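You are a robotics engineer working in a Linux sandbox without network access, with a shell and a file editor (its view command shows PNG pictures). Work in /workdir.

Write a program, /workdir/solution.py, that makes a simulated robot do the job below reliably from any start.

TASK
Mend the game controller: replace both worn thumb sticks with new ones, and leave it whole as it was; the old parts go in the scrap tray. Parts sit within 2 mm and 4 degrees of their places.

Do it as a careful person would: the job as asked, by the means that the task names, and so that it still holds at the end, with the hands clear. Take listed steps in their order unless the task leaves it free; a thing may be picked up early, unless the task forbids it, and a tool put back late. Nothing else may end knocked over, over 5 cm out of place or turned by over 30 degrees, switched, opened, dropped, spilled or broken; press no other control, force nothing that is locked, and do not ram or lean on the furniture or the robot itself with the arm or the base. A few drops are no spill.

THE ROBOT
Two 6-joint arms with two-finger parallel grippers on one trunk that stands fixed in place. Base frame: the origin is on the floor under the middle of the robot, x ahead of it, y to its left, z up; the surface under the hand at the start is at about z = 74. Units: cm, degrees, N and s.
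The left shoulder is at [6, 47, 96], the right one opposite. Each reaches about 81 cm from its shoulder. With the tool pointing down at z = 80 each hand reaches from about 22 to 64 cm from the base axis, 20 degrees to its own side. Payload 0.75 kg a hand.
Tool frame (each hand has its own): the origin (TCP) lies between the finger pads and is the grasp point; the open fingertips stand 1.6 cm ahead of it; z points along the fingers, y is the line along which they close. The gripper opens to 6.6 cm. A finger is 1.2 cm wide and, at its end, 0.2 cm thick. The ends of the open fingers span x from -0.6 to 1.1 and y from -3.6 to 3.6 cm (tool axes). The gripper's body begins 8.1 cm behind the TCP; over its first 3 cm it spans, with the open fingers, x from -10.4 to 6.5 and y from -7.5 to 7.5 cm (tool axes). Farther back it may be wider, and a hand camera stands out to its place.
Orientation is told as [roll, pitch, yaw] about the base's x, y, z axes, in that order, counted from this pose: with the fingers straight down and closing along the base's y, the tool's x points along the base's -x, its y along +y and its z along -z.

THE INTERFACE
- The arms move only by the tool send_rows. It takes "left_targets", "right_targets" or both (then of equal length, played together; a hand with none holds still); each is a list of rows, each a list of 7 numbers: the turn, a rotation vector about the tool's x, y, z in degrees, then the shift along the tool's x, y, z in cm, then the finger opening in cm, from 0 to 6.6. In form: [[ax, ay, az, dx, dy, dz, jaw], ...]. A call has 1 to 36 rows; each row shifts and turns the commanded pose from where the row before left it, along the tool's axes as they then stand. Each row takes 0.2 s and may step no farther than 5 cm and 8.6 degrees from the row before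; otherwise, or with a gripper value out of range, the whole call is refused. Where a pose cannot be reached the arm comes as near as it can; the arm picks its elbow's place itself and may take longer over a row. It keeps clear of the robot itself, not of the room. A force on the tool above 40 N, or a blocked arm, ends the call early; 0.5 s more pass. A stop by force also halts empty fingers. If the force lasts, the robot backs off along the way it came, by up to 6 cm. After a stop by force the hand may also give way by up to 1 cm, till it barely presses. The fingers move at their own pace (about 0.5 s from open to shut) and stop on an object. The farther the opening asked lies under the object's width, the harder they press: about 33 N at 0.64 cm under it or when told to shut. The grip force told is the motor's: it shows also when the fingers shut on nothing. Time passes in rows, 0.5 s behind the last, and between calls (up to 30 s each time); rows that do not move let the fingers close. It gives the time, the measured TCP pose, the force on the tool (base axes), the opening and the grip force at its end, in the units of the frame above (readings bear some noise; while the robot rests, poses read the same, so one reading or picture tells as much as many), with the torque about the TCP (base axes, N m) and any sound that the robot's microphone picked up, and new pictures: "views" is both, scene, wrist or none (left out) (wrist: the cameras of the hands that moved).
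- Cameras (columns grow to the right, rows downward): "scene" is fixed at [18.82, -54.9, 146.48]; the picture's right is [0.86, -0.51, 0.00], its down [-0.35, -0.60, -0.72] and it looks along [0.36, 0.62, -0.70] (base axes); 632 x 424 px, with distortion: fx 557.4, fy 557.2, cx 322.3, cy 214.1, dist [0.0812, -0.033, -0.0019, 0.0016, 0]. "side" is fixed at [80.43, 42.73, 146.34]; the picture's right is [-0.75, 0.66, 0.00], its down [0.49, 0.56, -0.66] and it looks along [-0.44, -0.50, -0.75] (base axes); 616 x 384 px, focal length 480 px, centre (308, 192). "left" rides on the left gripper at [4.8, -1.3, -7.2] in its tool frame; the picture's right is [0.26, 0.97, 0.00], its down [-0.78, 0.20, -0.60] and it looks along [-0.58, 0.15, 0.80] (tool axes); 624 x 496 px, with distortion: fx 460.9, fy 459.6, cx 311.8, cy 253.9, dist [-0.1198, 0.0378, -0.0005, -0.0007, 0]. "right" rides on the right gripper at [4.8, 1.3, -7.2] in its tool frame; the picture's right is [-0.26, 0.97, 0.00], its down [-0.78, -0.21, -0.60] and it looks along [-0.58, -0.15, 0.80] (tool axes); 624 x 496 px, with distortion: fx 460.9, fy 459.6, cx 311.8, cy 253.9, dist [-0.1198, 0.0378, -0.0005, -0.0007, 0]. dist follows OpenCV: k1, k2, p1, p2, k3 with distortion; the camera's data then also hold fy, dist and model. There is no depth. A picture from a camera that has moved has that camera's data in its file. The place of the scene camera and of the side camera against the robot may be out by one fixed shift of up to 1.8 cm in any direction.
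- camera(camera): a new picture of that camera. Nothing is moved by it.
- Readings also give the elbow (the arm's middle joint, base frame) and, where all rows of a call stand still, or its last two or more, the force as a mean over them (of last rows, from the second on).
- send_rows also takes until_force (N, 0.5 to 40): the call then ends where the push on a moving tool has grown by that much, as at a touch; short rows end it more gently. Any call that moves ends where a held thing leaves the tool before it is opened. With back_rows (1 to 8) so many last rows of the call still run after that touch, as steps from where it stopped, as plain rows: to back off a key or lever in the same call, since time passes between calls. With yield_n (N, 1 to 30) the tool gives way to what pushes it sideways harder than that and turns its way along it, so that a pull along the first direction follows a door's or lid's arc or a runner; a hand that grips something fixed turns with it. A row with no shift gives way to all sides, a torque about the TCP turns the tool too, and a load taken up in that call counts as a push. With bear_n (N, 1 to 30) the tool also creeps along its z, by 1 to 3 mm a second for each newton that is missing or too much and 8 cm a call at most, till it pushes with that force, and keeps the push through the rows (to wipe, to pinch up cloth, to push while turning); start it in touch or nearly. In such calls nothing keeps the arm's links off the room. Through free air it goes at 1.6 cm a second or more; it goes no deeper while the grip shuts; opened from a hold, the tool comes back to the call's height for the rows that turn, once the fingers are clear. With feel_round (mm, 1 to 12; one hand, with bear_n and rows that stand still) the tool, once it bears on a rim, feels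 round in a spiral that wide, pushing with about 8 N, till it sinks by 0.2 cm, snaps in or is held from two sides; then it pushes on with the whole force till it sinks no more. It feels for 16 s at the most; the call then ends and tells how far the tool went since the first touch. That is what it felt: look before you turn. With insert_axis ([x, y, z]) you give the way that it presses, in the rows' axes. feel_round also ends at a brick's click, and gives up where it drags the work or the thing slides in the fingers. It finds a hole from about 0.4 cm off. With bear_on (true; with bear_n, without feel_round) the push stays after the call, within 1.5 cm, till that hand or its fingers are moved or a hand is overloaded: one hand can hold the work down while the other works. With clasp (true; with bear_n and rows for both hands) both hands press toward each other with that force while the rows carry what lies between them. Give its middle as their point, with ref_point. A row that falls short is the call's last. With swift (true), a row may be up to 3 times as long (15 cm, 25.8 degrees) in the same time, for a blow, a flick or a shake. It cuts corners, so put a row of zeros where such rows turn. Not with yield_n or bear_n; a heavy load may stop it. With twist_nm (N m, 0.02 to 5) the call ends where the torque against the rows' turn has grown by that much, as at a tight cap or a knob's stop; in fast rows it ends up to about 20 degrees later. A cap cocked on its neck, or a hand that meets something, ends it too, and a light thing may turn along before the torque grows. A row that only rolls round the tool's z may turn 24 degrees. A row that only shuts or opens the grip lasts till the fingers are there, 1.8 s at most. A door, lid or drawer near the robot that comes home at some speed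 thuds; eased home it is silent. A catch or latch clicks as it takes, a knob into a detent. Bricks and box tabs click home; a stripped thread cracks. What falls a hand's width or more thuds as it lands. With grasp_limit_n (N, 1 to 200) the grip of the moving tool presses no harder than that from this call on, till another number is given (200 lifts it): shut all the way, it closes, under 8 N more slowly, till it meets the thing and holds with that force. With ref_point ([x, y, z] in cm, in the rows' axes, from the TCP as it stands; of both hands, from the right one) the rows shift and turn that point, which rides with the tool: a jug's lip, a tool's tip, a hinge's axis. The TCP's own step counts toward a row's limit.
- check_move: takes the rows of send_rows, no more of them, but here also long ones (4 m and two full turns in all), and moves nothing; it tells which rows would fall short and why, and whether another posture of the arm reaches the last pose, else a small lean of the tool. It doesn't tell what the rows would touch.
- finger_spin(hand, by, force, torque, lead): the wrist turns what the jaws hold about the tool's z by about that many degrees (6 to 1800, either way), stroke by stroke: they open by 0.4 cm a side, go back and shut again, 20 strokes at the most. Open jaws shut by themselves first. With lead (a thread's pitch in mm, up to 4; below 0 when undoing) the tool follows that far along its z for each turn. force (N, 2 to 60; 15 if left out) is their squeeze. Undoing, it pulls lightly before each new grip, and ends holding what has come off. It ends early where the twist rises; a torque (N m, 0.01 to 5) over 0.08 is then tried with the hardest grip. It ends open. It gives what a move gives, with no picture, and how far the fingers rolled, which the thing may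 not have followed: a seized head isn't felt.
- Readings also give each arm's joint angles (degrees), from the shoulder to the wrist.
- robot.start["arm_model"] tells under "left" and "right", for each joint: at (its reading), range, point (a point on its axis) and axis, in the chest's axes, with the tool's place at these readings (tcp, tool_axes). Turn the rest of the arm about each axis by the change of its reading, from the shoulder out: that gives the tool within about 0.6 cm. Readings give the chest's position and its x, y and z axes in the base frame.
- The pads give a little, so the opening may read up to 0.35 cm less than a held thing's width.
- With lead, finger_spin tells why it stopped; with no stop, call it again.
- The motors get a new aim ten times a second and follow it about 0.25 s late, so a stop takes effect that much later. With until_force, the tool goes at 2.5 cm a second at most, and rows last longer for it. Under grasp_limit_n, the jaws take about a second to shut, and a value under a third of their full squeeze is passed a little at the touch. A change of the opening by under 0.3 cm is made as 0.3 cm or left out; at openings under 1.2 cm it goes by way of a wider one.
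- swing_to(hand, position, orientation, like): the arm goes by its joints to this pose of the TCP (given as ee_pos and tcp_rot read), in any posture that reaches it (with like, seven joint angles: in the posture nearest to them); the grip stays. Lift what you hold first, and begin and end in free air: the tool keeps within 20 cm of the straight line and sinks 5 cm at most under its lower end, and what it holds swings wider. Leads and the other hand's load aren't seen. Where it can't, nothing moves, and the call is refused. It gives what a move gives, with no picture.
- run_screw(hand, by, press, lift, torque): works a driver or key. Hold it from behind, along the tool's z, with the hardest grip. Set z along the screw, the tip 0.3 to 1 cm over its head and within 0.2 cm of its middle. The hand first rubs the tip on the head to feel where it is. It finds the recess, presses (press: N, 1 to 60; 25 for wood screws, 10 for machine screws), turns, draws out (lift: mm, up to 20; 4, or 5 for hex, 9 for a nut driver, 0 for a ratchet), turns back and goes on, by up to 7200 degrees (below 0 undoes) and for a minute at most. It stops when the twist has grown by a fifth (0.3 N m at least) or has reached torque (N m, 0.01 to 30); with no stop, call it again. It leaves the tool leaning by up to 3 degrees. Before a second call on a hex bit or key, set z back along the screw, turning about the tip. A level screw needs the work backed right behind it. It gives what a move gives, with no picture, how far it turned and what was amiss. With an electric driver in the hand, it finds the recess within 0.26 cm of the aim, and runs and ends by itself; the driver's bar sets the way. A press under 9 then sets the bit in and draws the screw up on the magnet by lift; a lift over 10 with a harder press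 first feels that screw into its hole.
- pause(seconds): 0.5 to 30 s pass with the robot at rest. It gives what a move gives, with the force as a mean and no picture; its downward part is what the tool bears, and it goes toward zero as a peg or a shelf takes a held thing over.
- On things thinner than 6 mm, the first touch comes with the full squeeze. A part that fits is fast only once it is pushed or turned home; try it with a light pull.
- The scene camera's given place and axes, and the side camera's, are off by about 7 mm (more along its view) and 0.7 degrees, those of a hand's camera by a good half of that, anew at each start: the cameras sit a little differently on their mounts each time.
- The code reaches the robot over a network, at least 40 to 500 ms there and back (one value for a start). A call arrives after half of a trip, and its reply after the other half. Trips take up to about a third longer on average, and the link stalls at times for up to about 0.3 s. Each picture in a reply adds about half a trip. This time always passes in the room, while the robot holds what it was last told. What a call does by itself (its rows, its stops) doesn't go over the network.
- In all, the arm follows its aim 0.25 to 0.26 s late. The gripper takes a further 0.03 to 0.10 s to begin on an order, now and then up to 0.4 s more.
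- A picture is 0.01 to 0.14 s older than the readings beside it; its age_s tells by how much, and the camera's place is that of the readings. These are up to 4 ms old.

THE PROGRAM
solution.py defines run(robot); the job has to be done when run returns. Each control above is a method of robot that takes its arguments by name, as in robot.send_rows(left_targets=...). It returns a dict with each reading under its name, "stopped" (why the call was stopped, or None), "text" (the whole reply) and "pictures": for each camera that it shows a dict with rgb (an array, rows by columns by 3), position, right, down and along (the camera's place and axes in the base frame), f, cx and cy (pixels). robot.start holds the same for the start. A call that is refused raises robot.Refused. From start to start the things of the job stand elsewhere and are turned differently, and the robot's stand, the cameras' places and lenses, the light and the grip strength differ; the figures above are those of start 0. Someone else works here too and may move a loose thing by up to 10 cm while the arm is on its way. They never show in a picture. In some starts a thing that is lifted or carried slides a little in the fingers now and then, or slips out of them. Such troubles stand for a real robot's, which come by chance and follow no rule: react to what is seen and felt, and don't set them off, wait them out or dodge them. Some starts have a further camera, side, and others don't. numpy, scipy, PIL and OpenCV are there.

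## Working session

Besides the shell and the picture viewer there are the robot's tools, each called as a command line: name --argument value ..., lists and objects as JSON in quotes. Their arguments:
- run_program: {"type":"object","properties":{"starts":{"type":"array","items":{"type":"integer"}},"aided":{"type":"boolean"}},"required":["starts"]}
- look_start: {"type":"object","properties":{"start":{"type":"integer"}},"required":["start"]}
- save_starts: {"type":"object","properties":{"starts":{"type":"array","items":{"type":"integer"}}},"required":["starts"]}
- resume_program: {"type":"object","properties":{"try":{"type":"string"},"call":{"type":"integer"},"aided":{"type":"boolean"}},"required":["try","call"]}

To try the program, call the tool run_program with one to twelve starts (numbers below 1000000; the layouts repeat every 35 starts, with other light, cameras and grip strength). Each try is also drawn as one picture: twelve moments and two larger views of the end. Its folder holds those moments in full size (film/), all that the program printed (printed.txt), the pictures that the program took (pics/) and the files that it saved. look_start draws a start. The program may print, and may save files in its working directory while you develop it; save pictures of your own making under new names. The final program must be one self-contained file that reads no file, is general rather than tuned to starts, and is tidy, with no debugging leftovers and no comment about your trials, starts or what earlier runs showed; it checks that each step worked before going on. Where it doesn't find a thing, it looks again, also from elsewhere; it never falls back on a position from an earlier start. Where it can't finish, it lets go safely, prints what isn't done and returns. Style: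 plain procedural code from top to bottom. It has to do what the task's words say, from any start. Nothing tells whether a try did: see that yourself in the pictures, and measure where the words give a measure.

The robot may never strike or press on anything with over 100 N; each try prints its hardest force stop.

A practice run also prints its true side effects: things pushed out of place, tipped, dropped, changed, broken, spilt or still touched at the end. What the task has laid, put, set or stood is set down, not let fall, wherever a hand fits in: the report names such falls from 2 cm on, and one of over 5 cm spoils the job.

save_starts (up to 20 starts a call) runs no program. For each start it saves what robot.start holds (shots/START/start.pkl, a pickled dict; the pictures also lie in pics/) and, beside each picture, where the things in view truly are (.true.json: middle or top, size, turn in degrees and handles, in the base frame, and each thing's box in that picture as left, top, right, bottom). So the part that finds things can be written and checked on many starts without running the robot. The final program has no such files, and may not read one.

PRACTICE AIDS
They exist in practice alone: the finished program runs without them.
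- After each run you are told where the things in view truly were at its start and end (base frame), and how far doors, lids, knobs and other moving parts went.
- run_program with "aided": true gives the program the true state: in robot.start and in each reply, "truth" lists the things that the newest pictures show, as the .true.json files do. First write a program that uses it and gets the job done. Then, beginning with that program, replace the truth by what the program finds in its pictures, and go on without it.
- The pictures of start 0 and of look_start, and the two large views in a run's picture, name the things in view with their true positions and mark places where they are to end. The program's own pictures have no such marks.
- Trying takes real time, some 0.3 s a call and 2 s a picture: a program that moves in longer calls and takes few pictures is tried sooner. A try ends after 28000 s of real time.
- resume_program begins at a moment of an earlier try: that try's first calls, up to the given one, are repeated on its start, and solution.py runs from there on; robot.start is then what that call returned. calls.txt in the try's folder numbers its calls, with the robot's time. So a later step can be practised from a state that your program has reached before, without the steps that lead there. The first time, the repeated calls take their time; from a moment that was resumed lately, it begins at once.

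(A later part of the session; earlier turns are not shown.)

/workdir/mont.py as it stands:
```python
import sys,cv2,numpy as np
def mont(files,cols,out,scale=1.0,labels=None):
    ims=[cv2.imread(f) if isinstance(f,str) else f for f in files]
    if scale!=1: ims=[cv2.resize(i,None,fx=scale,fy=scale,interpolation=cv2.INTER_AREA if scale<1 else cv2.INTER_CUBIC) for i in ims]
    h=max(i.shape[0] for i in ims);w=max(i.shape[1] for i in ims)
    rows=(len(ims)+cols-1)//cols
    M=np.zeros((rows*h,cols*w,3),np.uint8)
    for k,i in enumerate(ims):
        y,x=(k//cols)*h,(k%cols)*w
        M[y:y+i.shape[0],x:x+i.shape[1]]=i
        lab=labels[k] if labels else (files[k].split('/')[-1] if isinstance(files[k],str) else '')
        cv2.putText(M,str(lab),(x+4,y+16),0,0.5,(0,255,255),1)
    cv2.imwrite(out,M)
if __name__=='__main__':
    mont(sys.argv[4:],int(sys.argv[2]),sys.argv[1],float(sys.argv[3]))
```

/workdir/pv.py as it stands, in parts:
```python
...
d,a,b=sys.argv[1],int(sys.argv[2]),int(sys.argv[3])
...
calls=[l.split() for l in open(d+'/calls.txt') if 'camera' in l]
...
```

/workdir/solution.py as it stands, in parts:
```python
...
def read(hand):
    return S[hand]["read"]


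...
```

View /workdir/v/end.png

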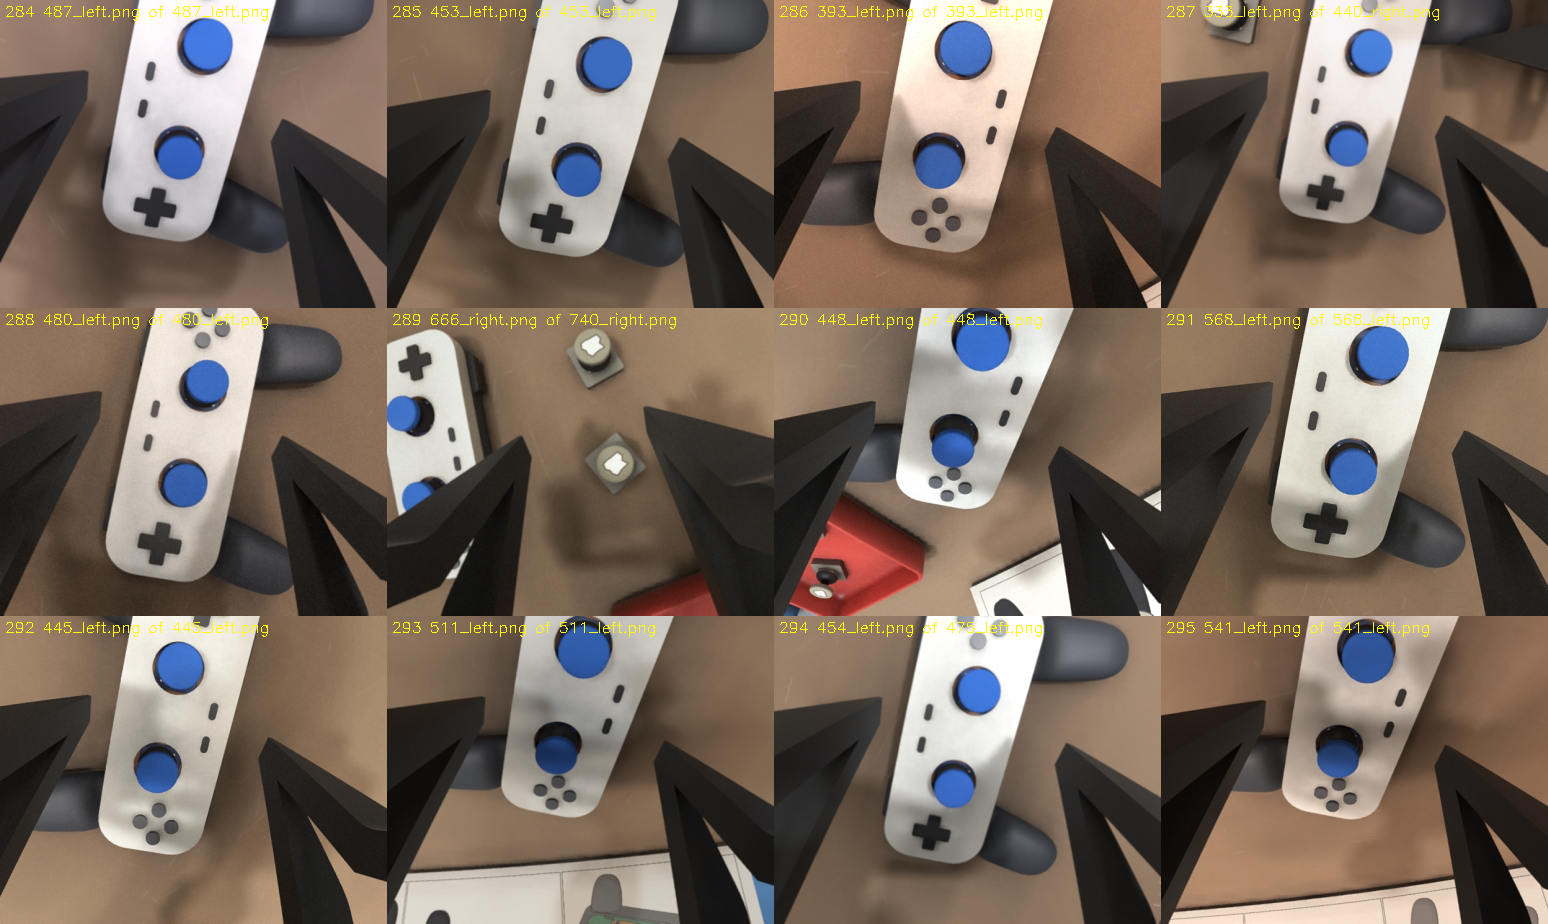

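View /workdir/runs/075_start295/film.png

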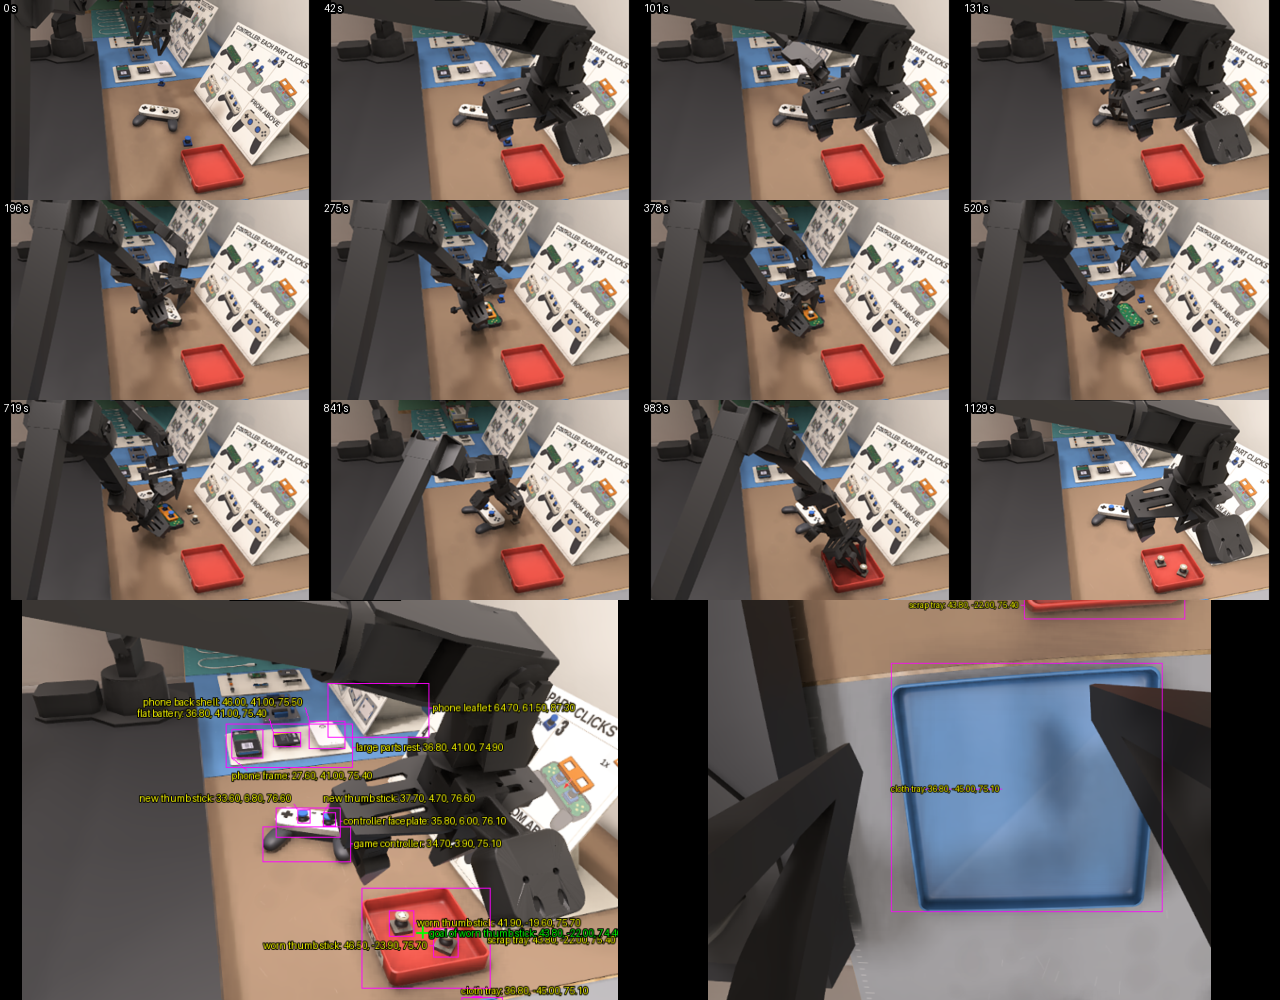

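View /workdir/runs/075_start289/film.png

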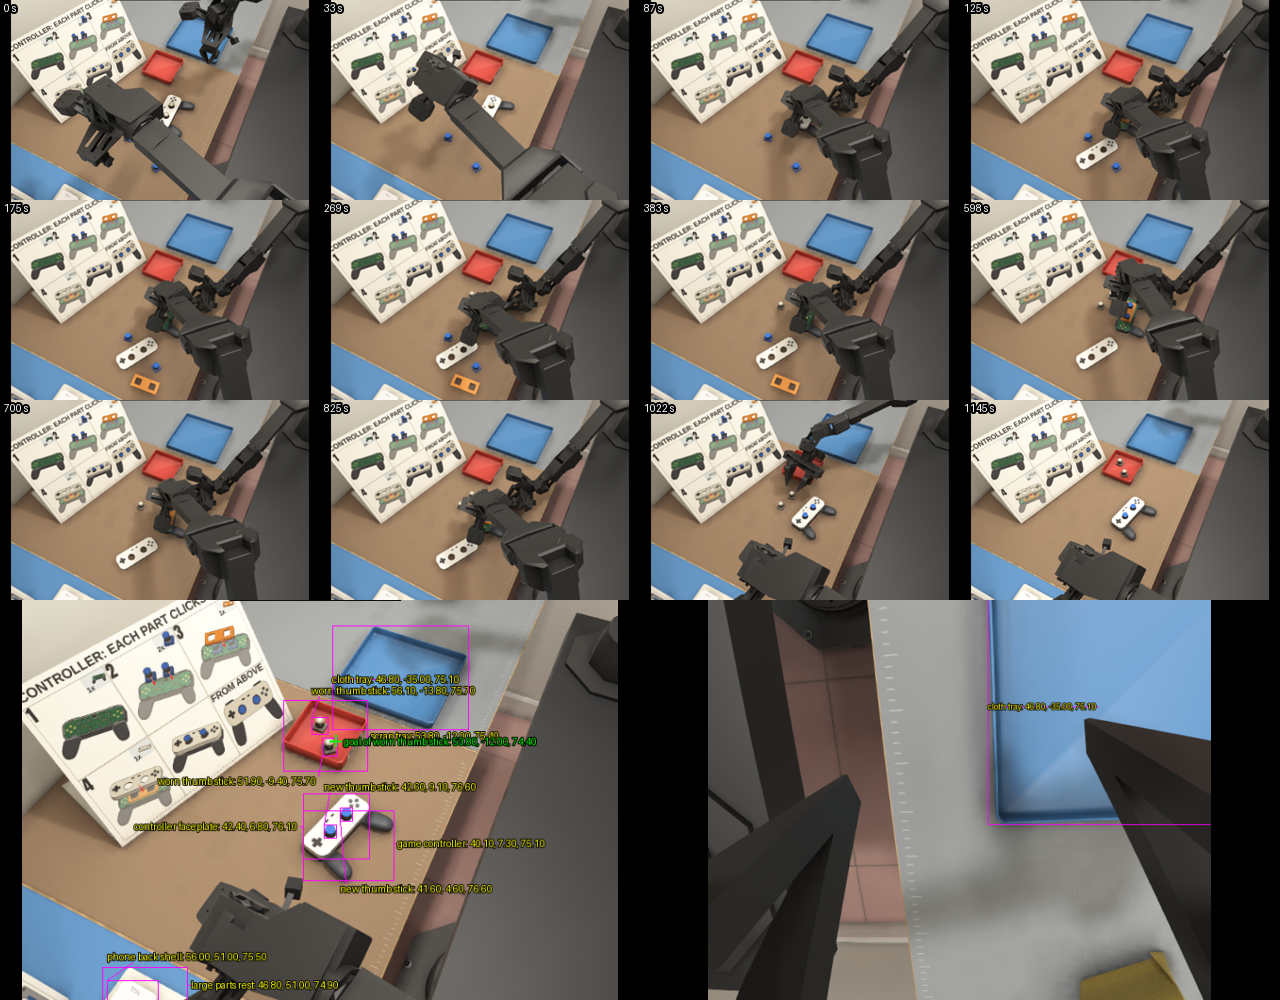

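```bash
cd /workdir; cat pv.py; for s in 289 291 293 295; do echo $s; ls runs/075_start$s/pics/*.png | wc -l; awk '{print $4}' runs/075_start$s/calls.txt | sort | uniq -c | tr '\n' ' '; done; grep -n -B1 -A14 "^def note" src/d_mot.py
```

```text
# pv.py run-dir first last [cols scale] : montage of the program's pictures, labelled with call and time
import sys,glob,json
from mont import mont
d,a,b=sys.argv[1],int(sys.argv[2]),int(sys.argv[3])
cols,scale=(int(sys.argv[4]),float(sys.argv[5])) if len(sys.argv)>4 else (5,0.5)
num=lambda f:int(f.split('/')[-1].split('_')[0])
fs=[f for f in sorted(glob.glob(d+'/pics/*.png'),key=num) if num(f)>0]
calls=[l.split() for l in open(d+'/calls.txt') if 'camera' in l]
z=[(f,c) for f,c in zip(fs,calls) if a<=int(c[0])<=b]
print(len(fs),len(calls),len(z))
mont([f for f,c in z],cols,'v/a.png',scale,[f"c{c[0]} {c[1]}s {f.split('/')[-1][:-4]}" for f,c in z])
289
171
    167 camera     515 send_rows 291
152
    148 camera     368 send_rows 293
142
    138 camera     329 send_rows 295
148
    144 camera     345 send_rows 10-
11:def note(reply):
12-    S["reply"] = reply
13-    for hand in HANDS:
14-        roll, pitch, yaw = (turn(v) for v in np.diag(reply[hand + "_tcp_rot"]))
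15-        S[hand]["read"] = frame(yaw @ pitch @ roll @ TIP[:3, :3], reply[hand + "_ee_pos"]) @ TIP
16-
17-
18-def listen(reply):
19-    """What the microphone picked up. Each snap is a part that has caught, each pop one that has come loose."""
20-    heard = "".join(line for line in reply["text"].splitlines() if "heard" in line)
21-    S["caught"] += heard.count("snap") - heard.count("pop")
22-    return heard
23-
24-
25-def read(hand):
```

```bash
cd /workdir; cmp solution.py final_v6.py && cmp solution.py runs/075_start295/solution.py && echo same; grep -n -i "truth\|say(\|open(\|imwrite\|pickle\|DEV\|debug\|trial\|start [0-9]" solution.py | head; grep -n "^import\|^from\|print(" solution.py; grep -n "#" solution.py | cut -c1-160; head -14 solution.py
python3 - <<'E'
import ast,re
s=open('solution.py').read();t=ast.parse(s)
names=[n.name for n in t.body if isinstance(n,ast.FunctionDef)]+[x.id for n in t.body if isinstance(n,ast.Assign) for a in n.targets for x in ast.walk(a) if isinstance(x,ast.Name)]
print('unused',[n for n in names if len(re.findall(r'\b'+n+r'\b',s))<2])
E
python3 pv.py runs/075_start295 455 489 6 0.4; cp v/a.png v/a295.png
python3 - <<'E'
L=[l.split() for l in open('/workdir/runs/075_start291/calls.txt')]
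print([(b[0],round(float(b[1])-float(a[1]))) for a,b in zip(L,L[1:]) if float(b[1])-float(a[1])>9])
E
```

```text
same
7:from functools import cache
9:import cv2
10:import numpy as np
11:from numpy.linalg import inv, norm
1783:            print(f"Trouble: {trouble}.")
1797:            print("Not done:", "; ".join(words for words, *_ in STEPS[n:]))
1800:        print("Both thumb sticks are replaced, and the worn ones are in the scrap tray.")
1802:        print("Not done: take the hands clear")
23:# ---------------------------------------------------------------- geometry
108:# ---------------------------------------------------------------- reach and room
173:# ---------------------------------------------------------------- edge models
174:# An edge point is a row: place (3), direction (3), colour weights (3), facing (1). Across
175:# the edge, from its left to its right seen from above, the weighted log colour rises; with no
176:# weights, it changes in any way.
177:# Facing 1 shows only where that wall faces the camera, -1 only where it does not.
214:# ---------------------------------------------------------------- pictures
337:# ---------------------------------------------------------------- the parts
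338:# Each part's origin is the middle of its underside. The controller's is under the middle of
339:# its faceplate, with x toward the four buttons and y away from the handles.
380:# A stick's dome, stem and cap, from rings of these heights and radii.
425:# The colour weights round a stick's base and round its cap.
438:# The fingertips' height on a part, the opening to come with, and the opening once it is gripped.
439:# The bridge is the web between the two openings of the plate or the retainer.
444:# How far a part rises from its seat before it meets the sticks' caps, and its room round them.
447:# How a part stands out from the mat: colour weights, the height of that colour, its least and
448:# greatest extent, and the turns that its outline leaves open.
454:# ---------------------------------------------------------------- moving
455:# A joint rests off its aim by a steady sag, and sticks until the aim has crossed its play. Each
456:# row's aim leads by both, so that the hand moves straight. Both are learnt from the readings.
607:# ---------------------------------------------------------------- looking
817:# ---------------------------------------------------------------- planning
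818:# S["lying"] holds the poses of the things on the table, S["fitted"] the names of the parts in
819:# the controller, S["mat"] where the table has been seen free. An ease of zero is good; at -2
820:# the hand touches something or the arm is at a limit.
1035:# ---------------------------------------------------------------- finding things
1145:# ---------------------------------------------------------------- handling things
1461:# ---------------------------------------------------------------- taking the controller apart
1567:# ---------------------------------------------------------------- putting it together
1569:# The height of a fitted part's top, and the opening with which the fingertips press on it.
1572:# How high over its seat a part is lined up.
1675:# ---------------------------------------------------------------- the job
"""Replace both thumb sticks of the game controller.

The left hand works while the right hand holds the controller by a handle. Every part is
found by fitting its edges in the hand cameras. A hand's pose is that of the point between
its fingertips, with z up along the hand and y along the closing line. Units: cm, degrees, N.
"""
from functools import cache

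import cv2
import numpy as np
from numpy.linalg import inv, norm

TABLE = 74.0
HANDS = ("left", "right")
unused ['run']
144 144 7
[('25', 18), ('232', 17), ('262', 17), ('326', 33), ('345', 34), ('405', 17)]
```

View /workdir/v/a295.png

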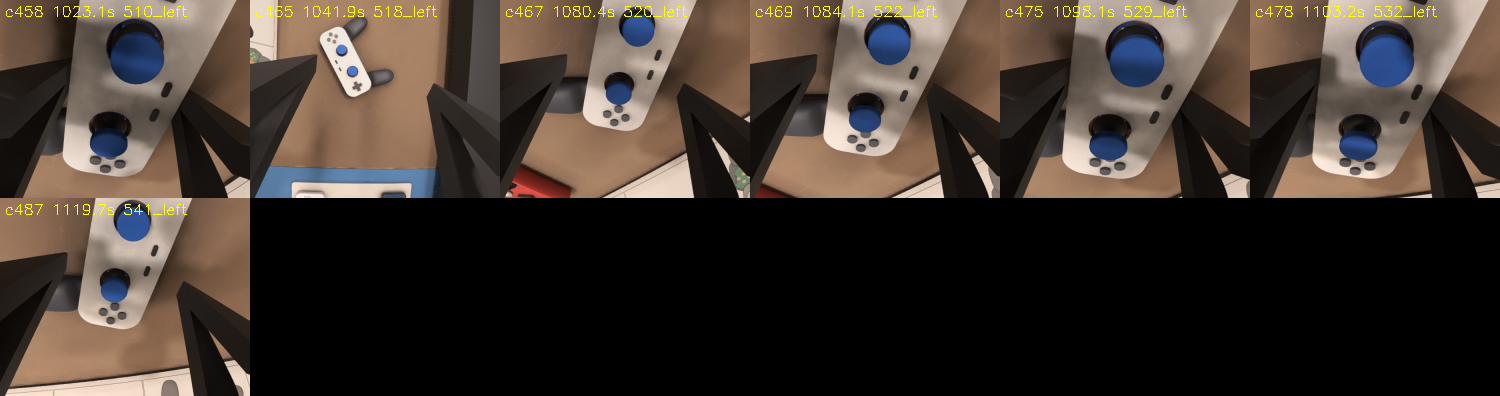

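View /workdir/runs/075_start291/film.png

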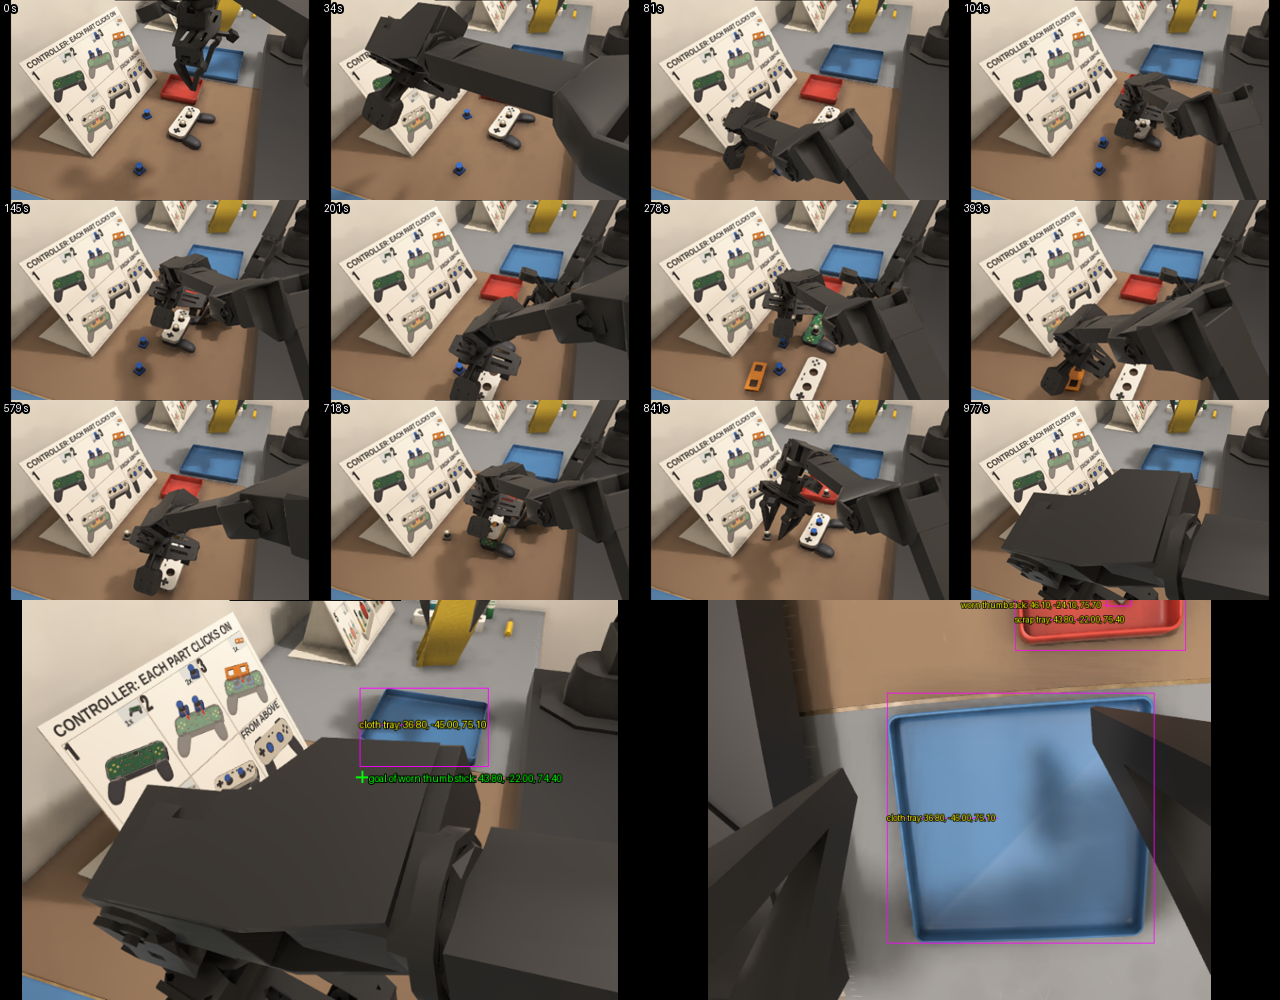

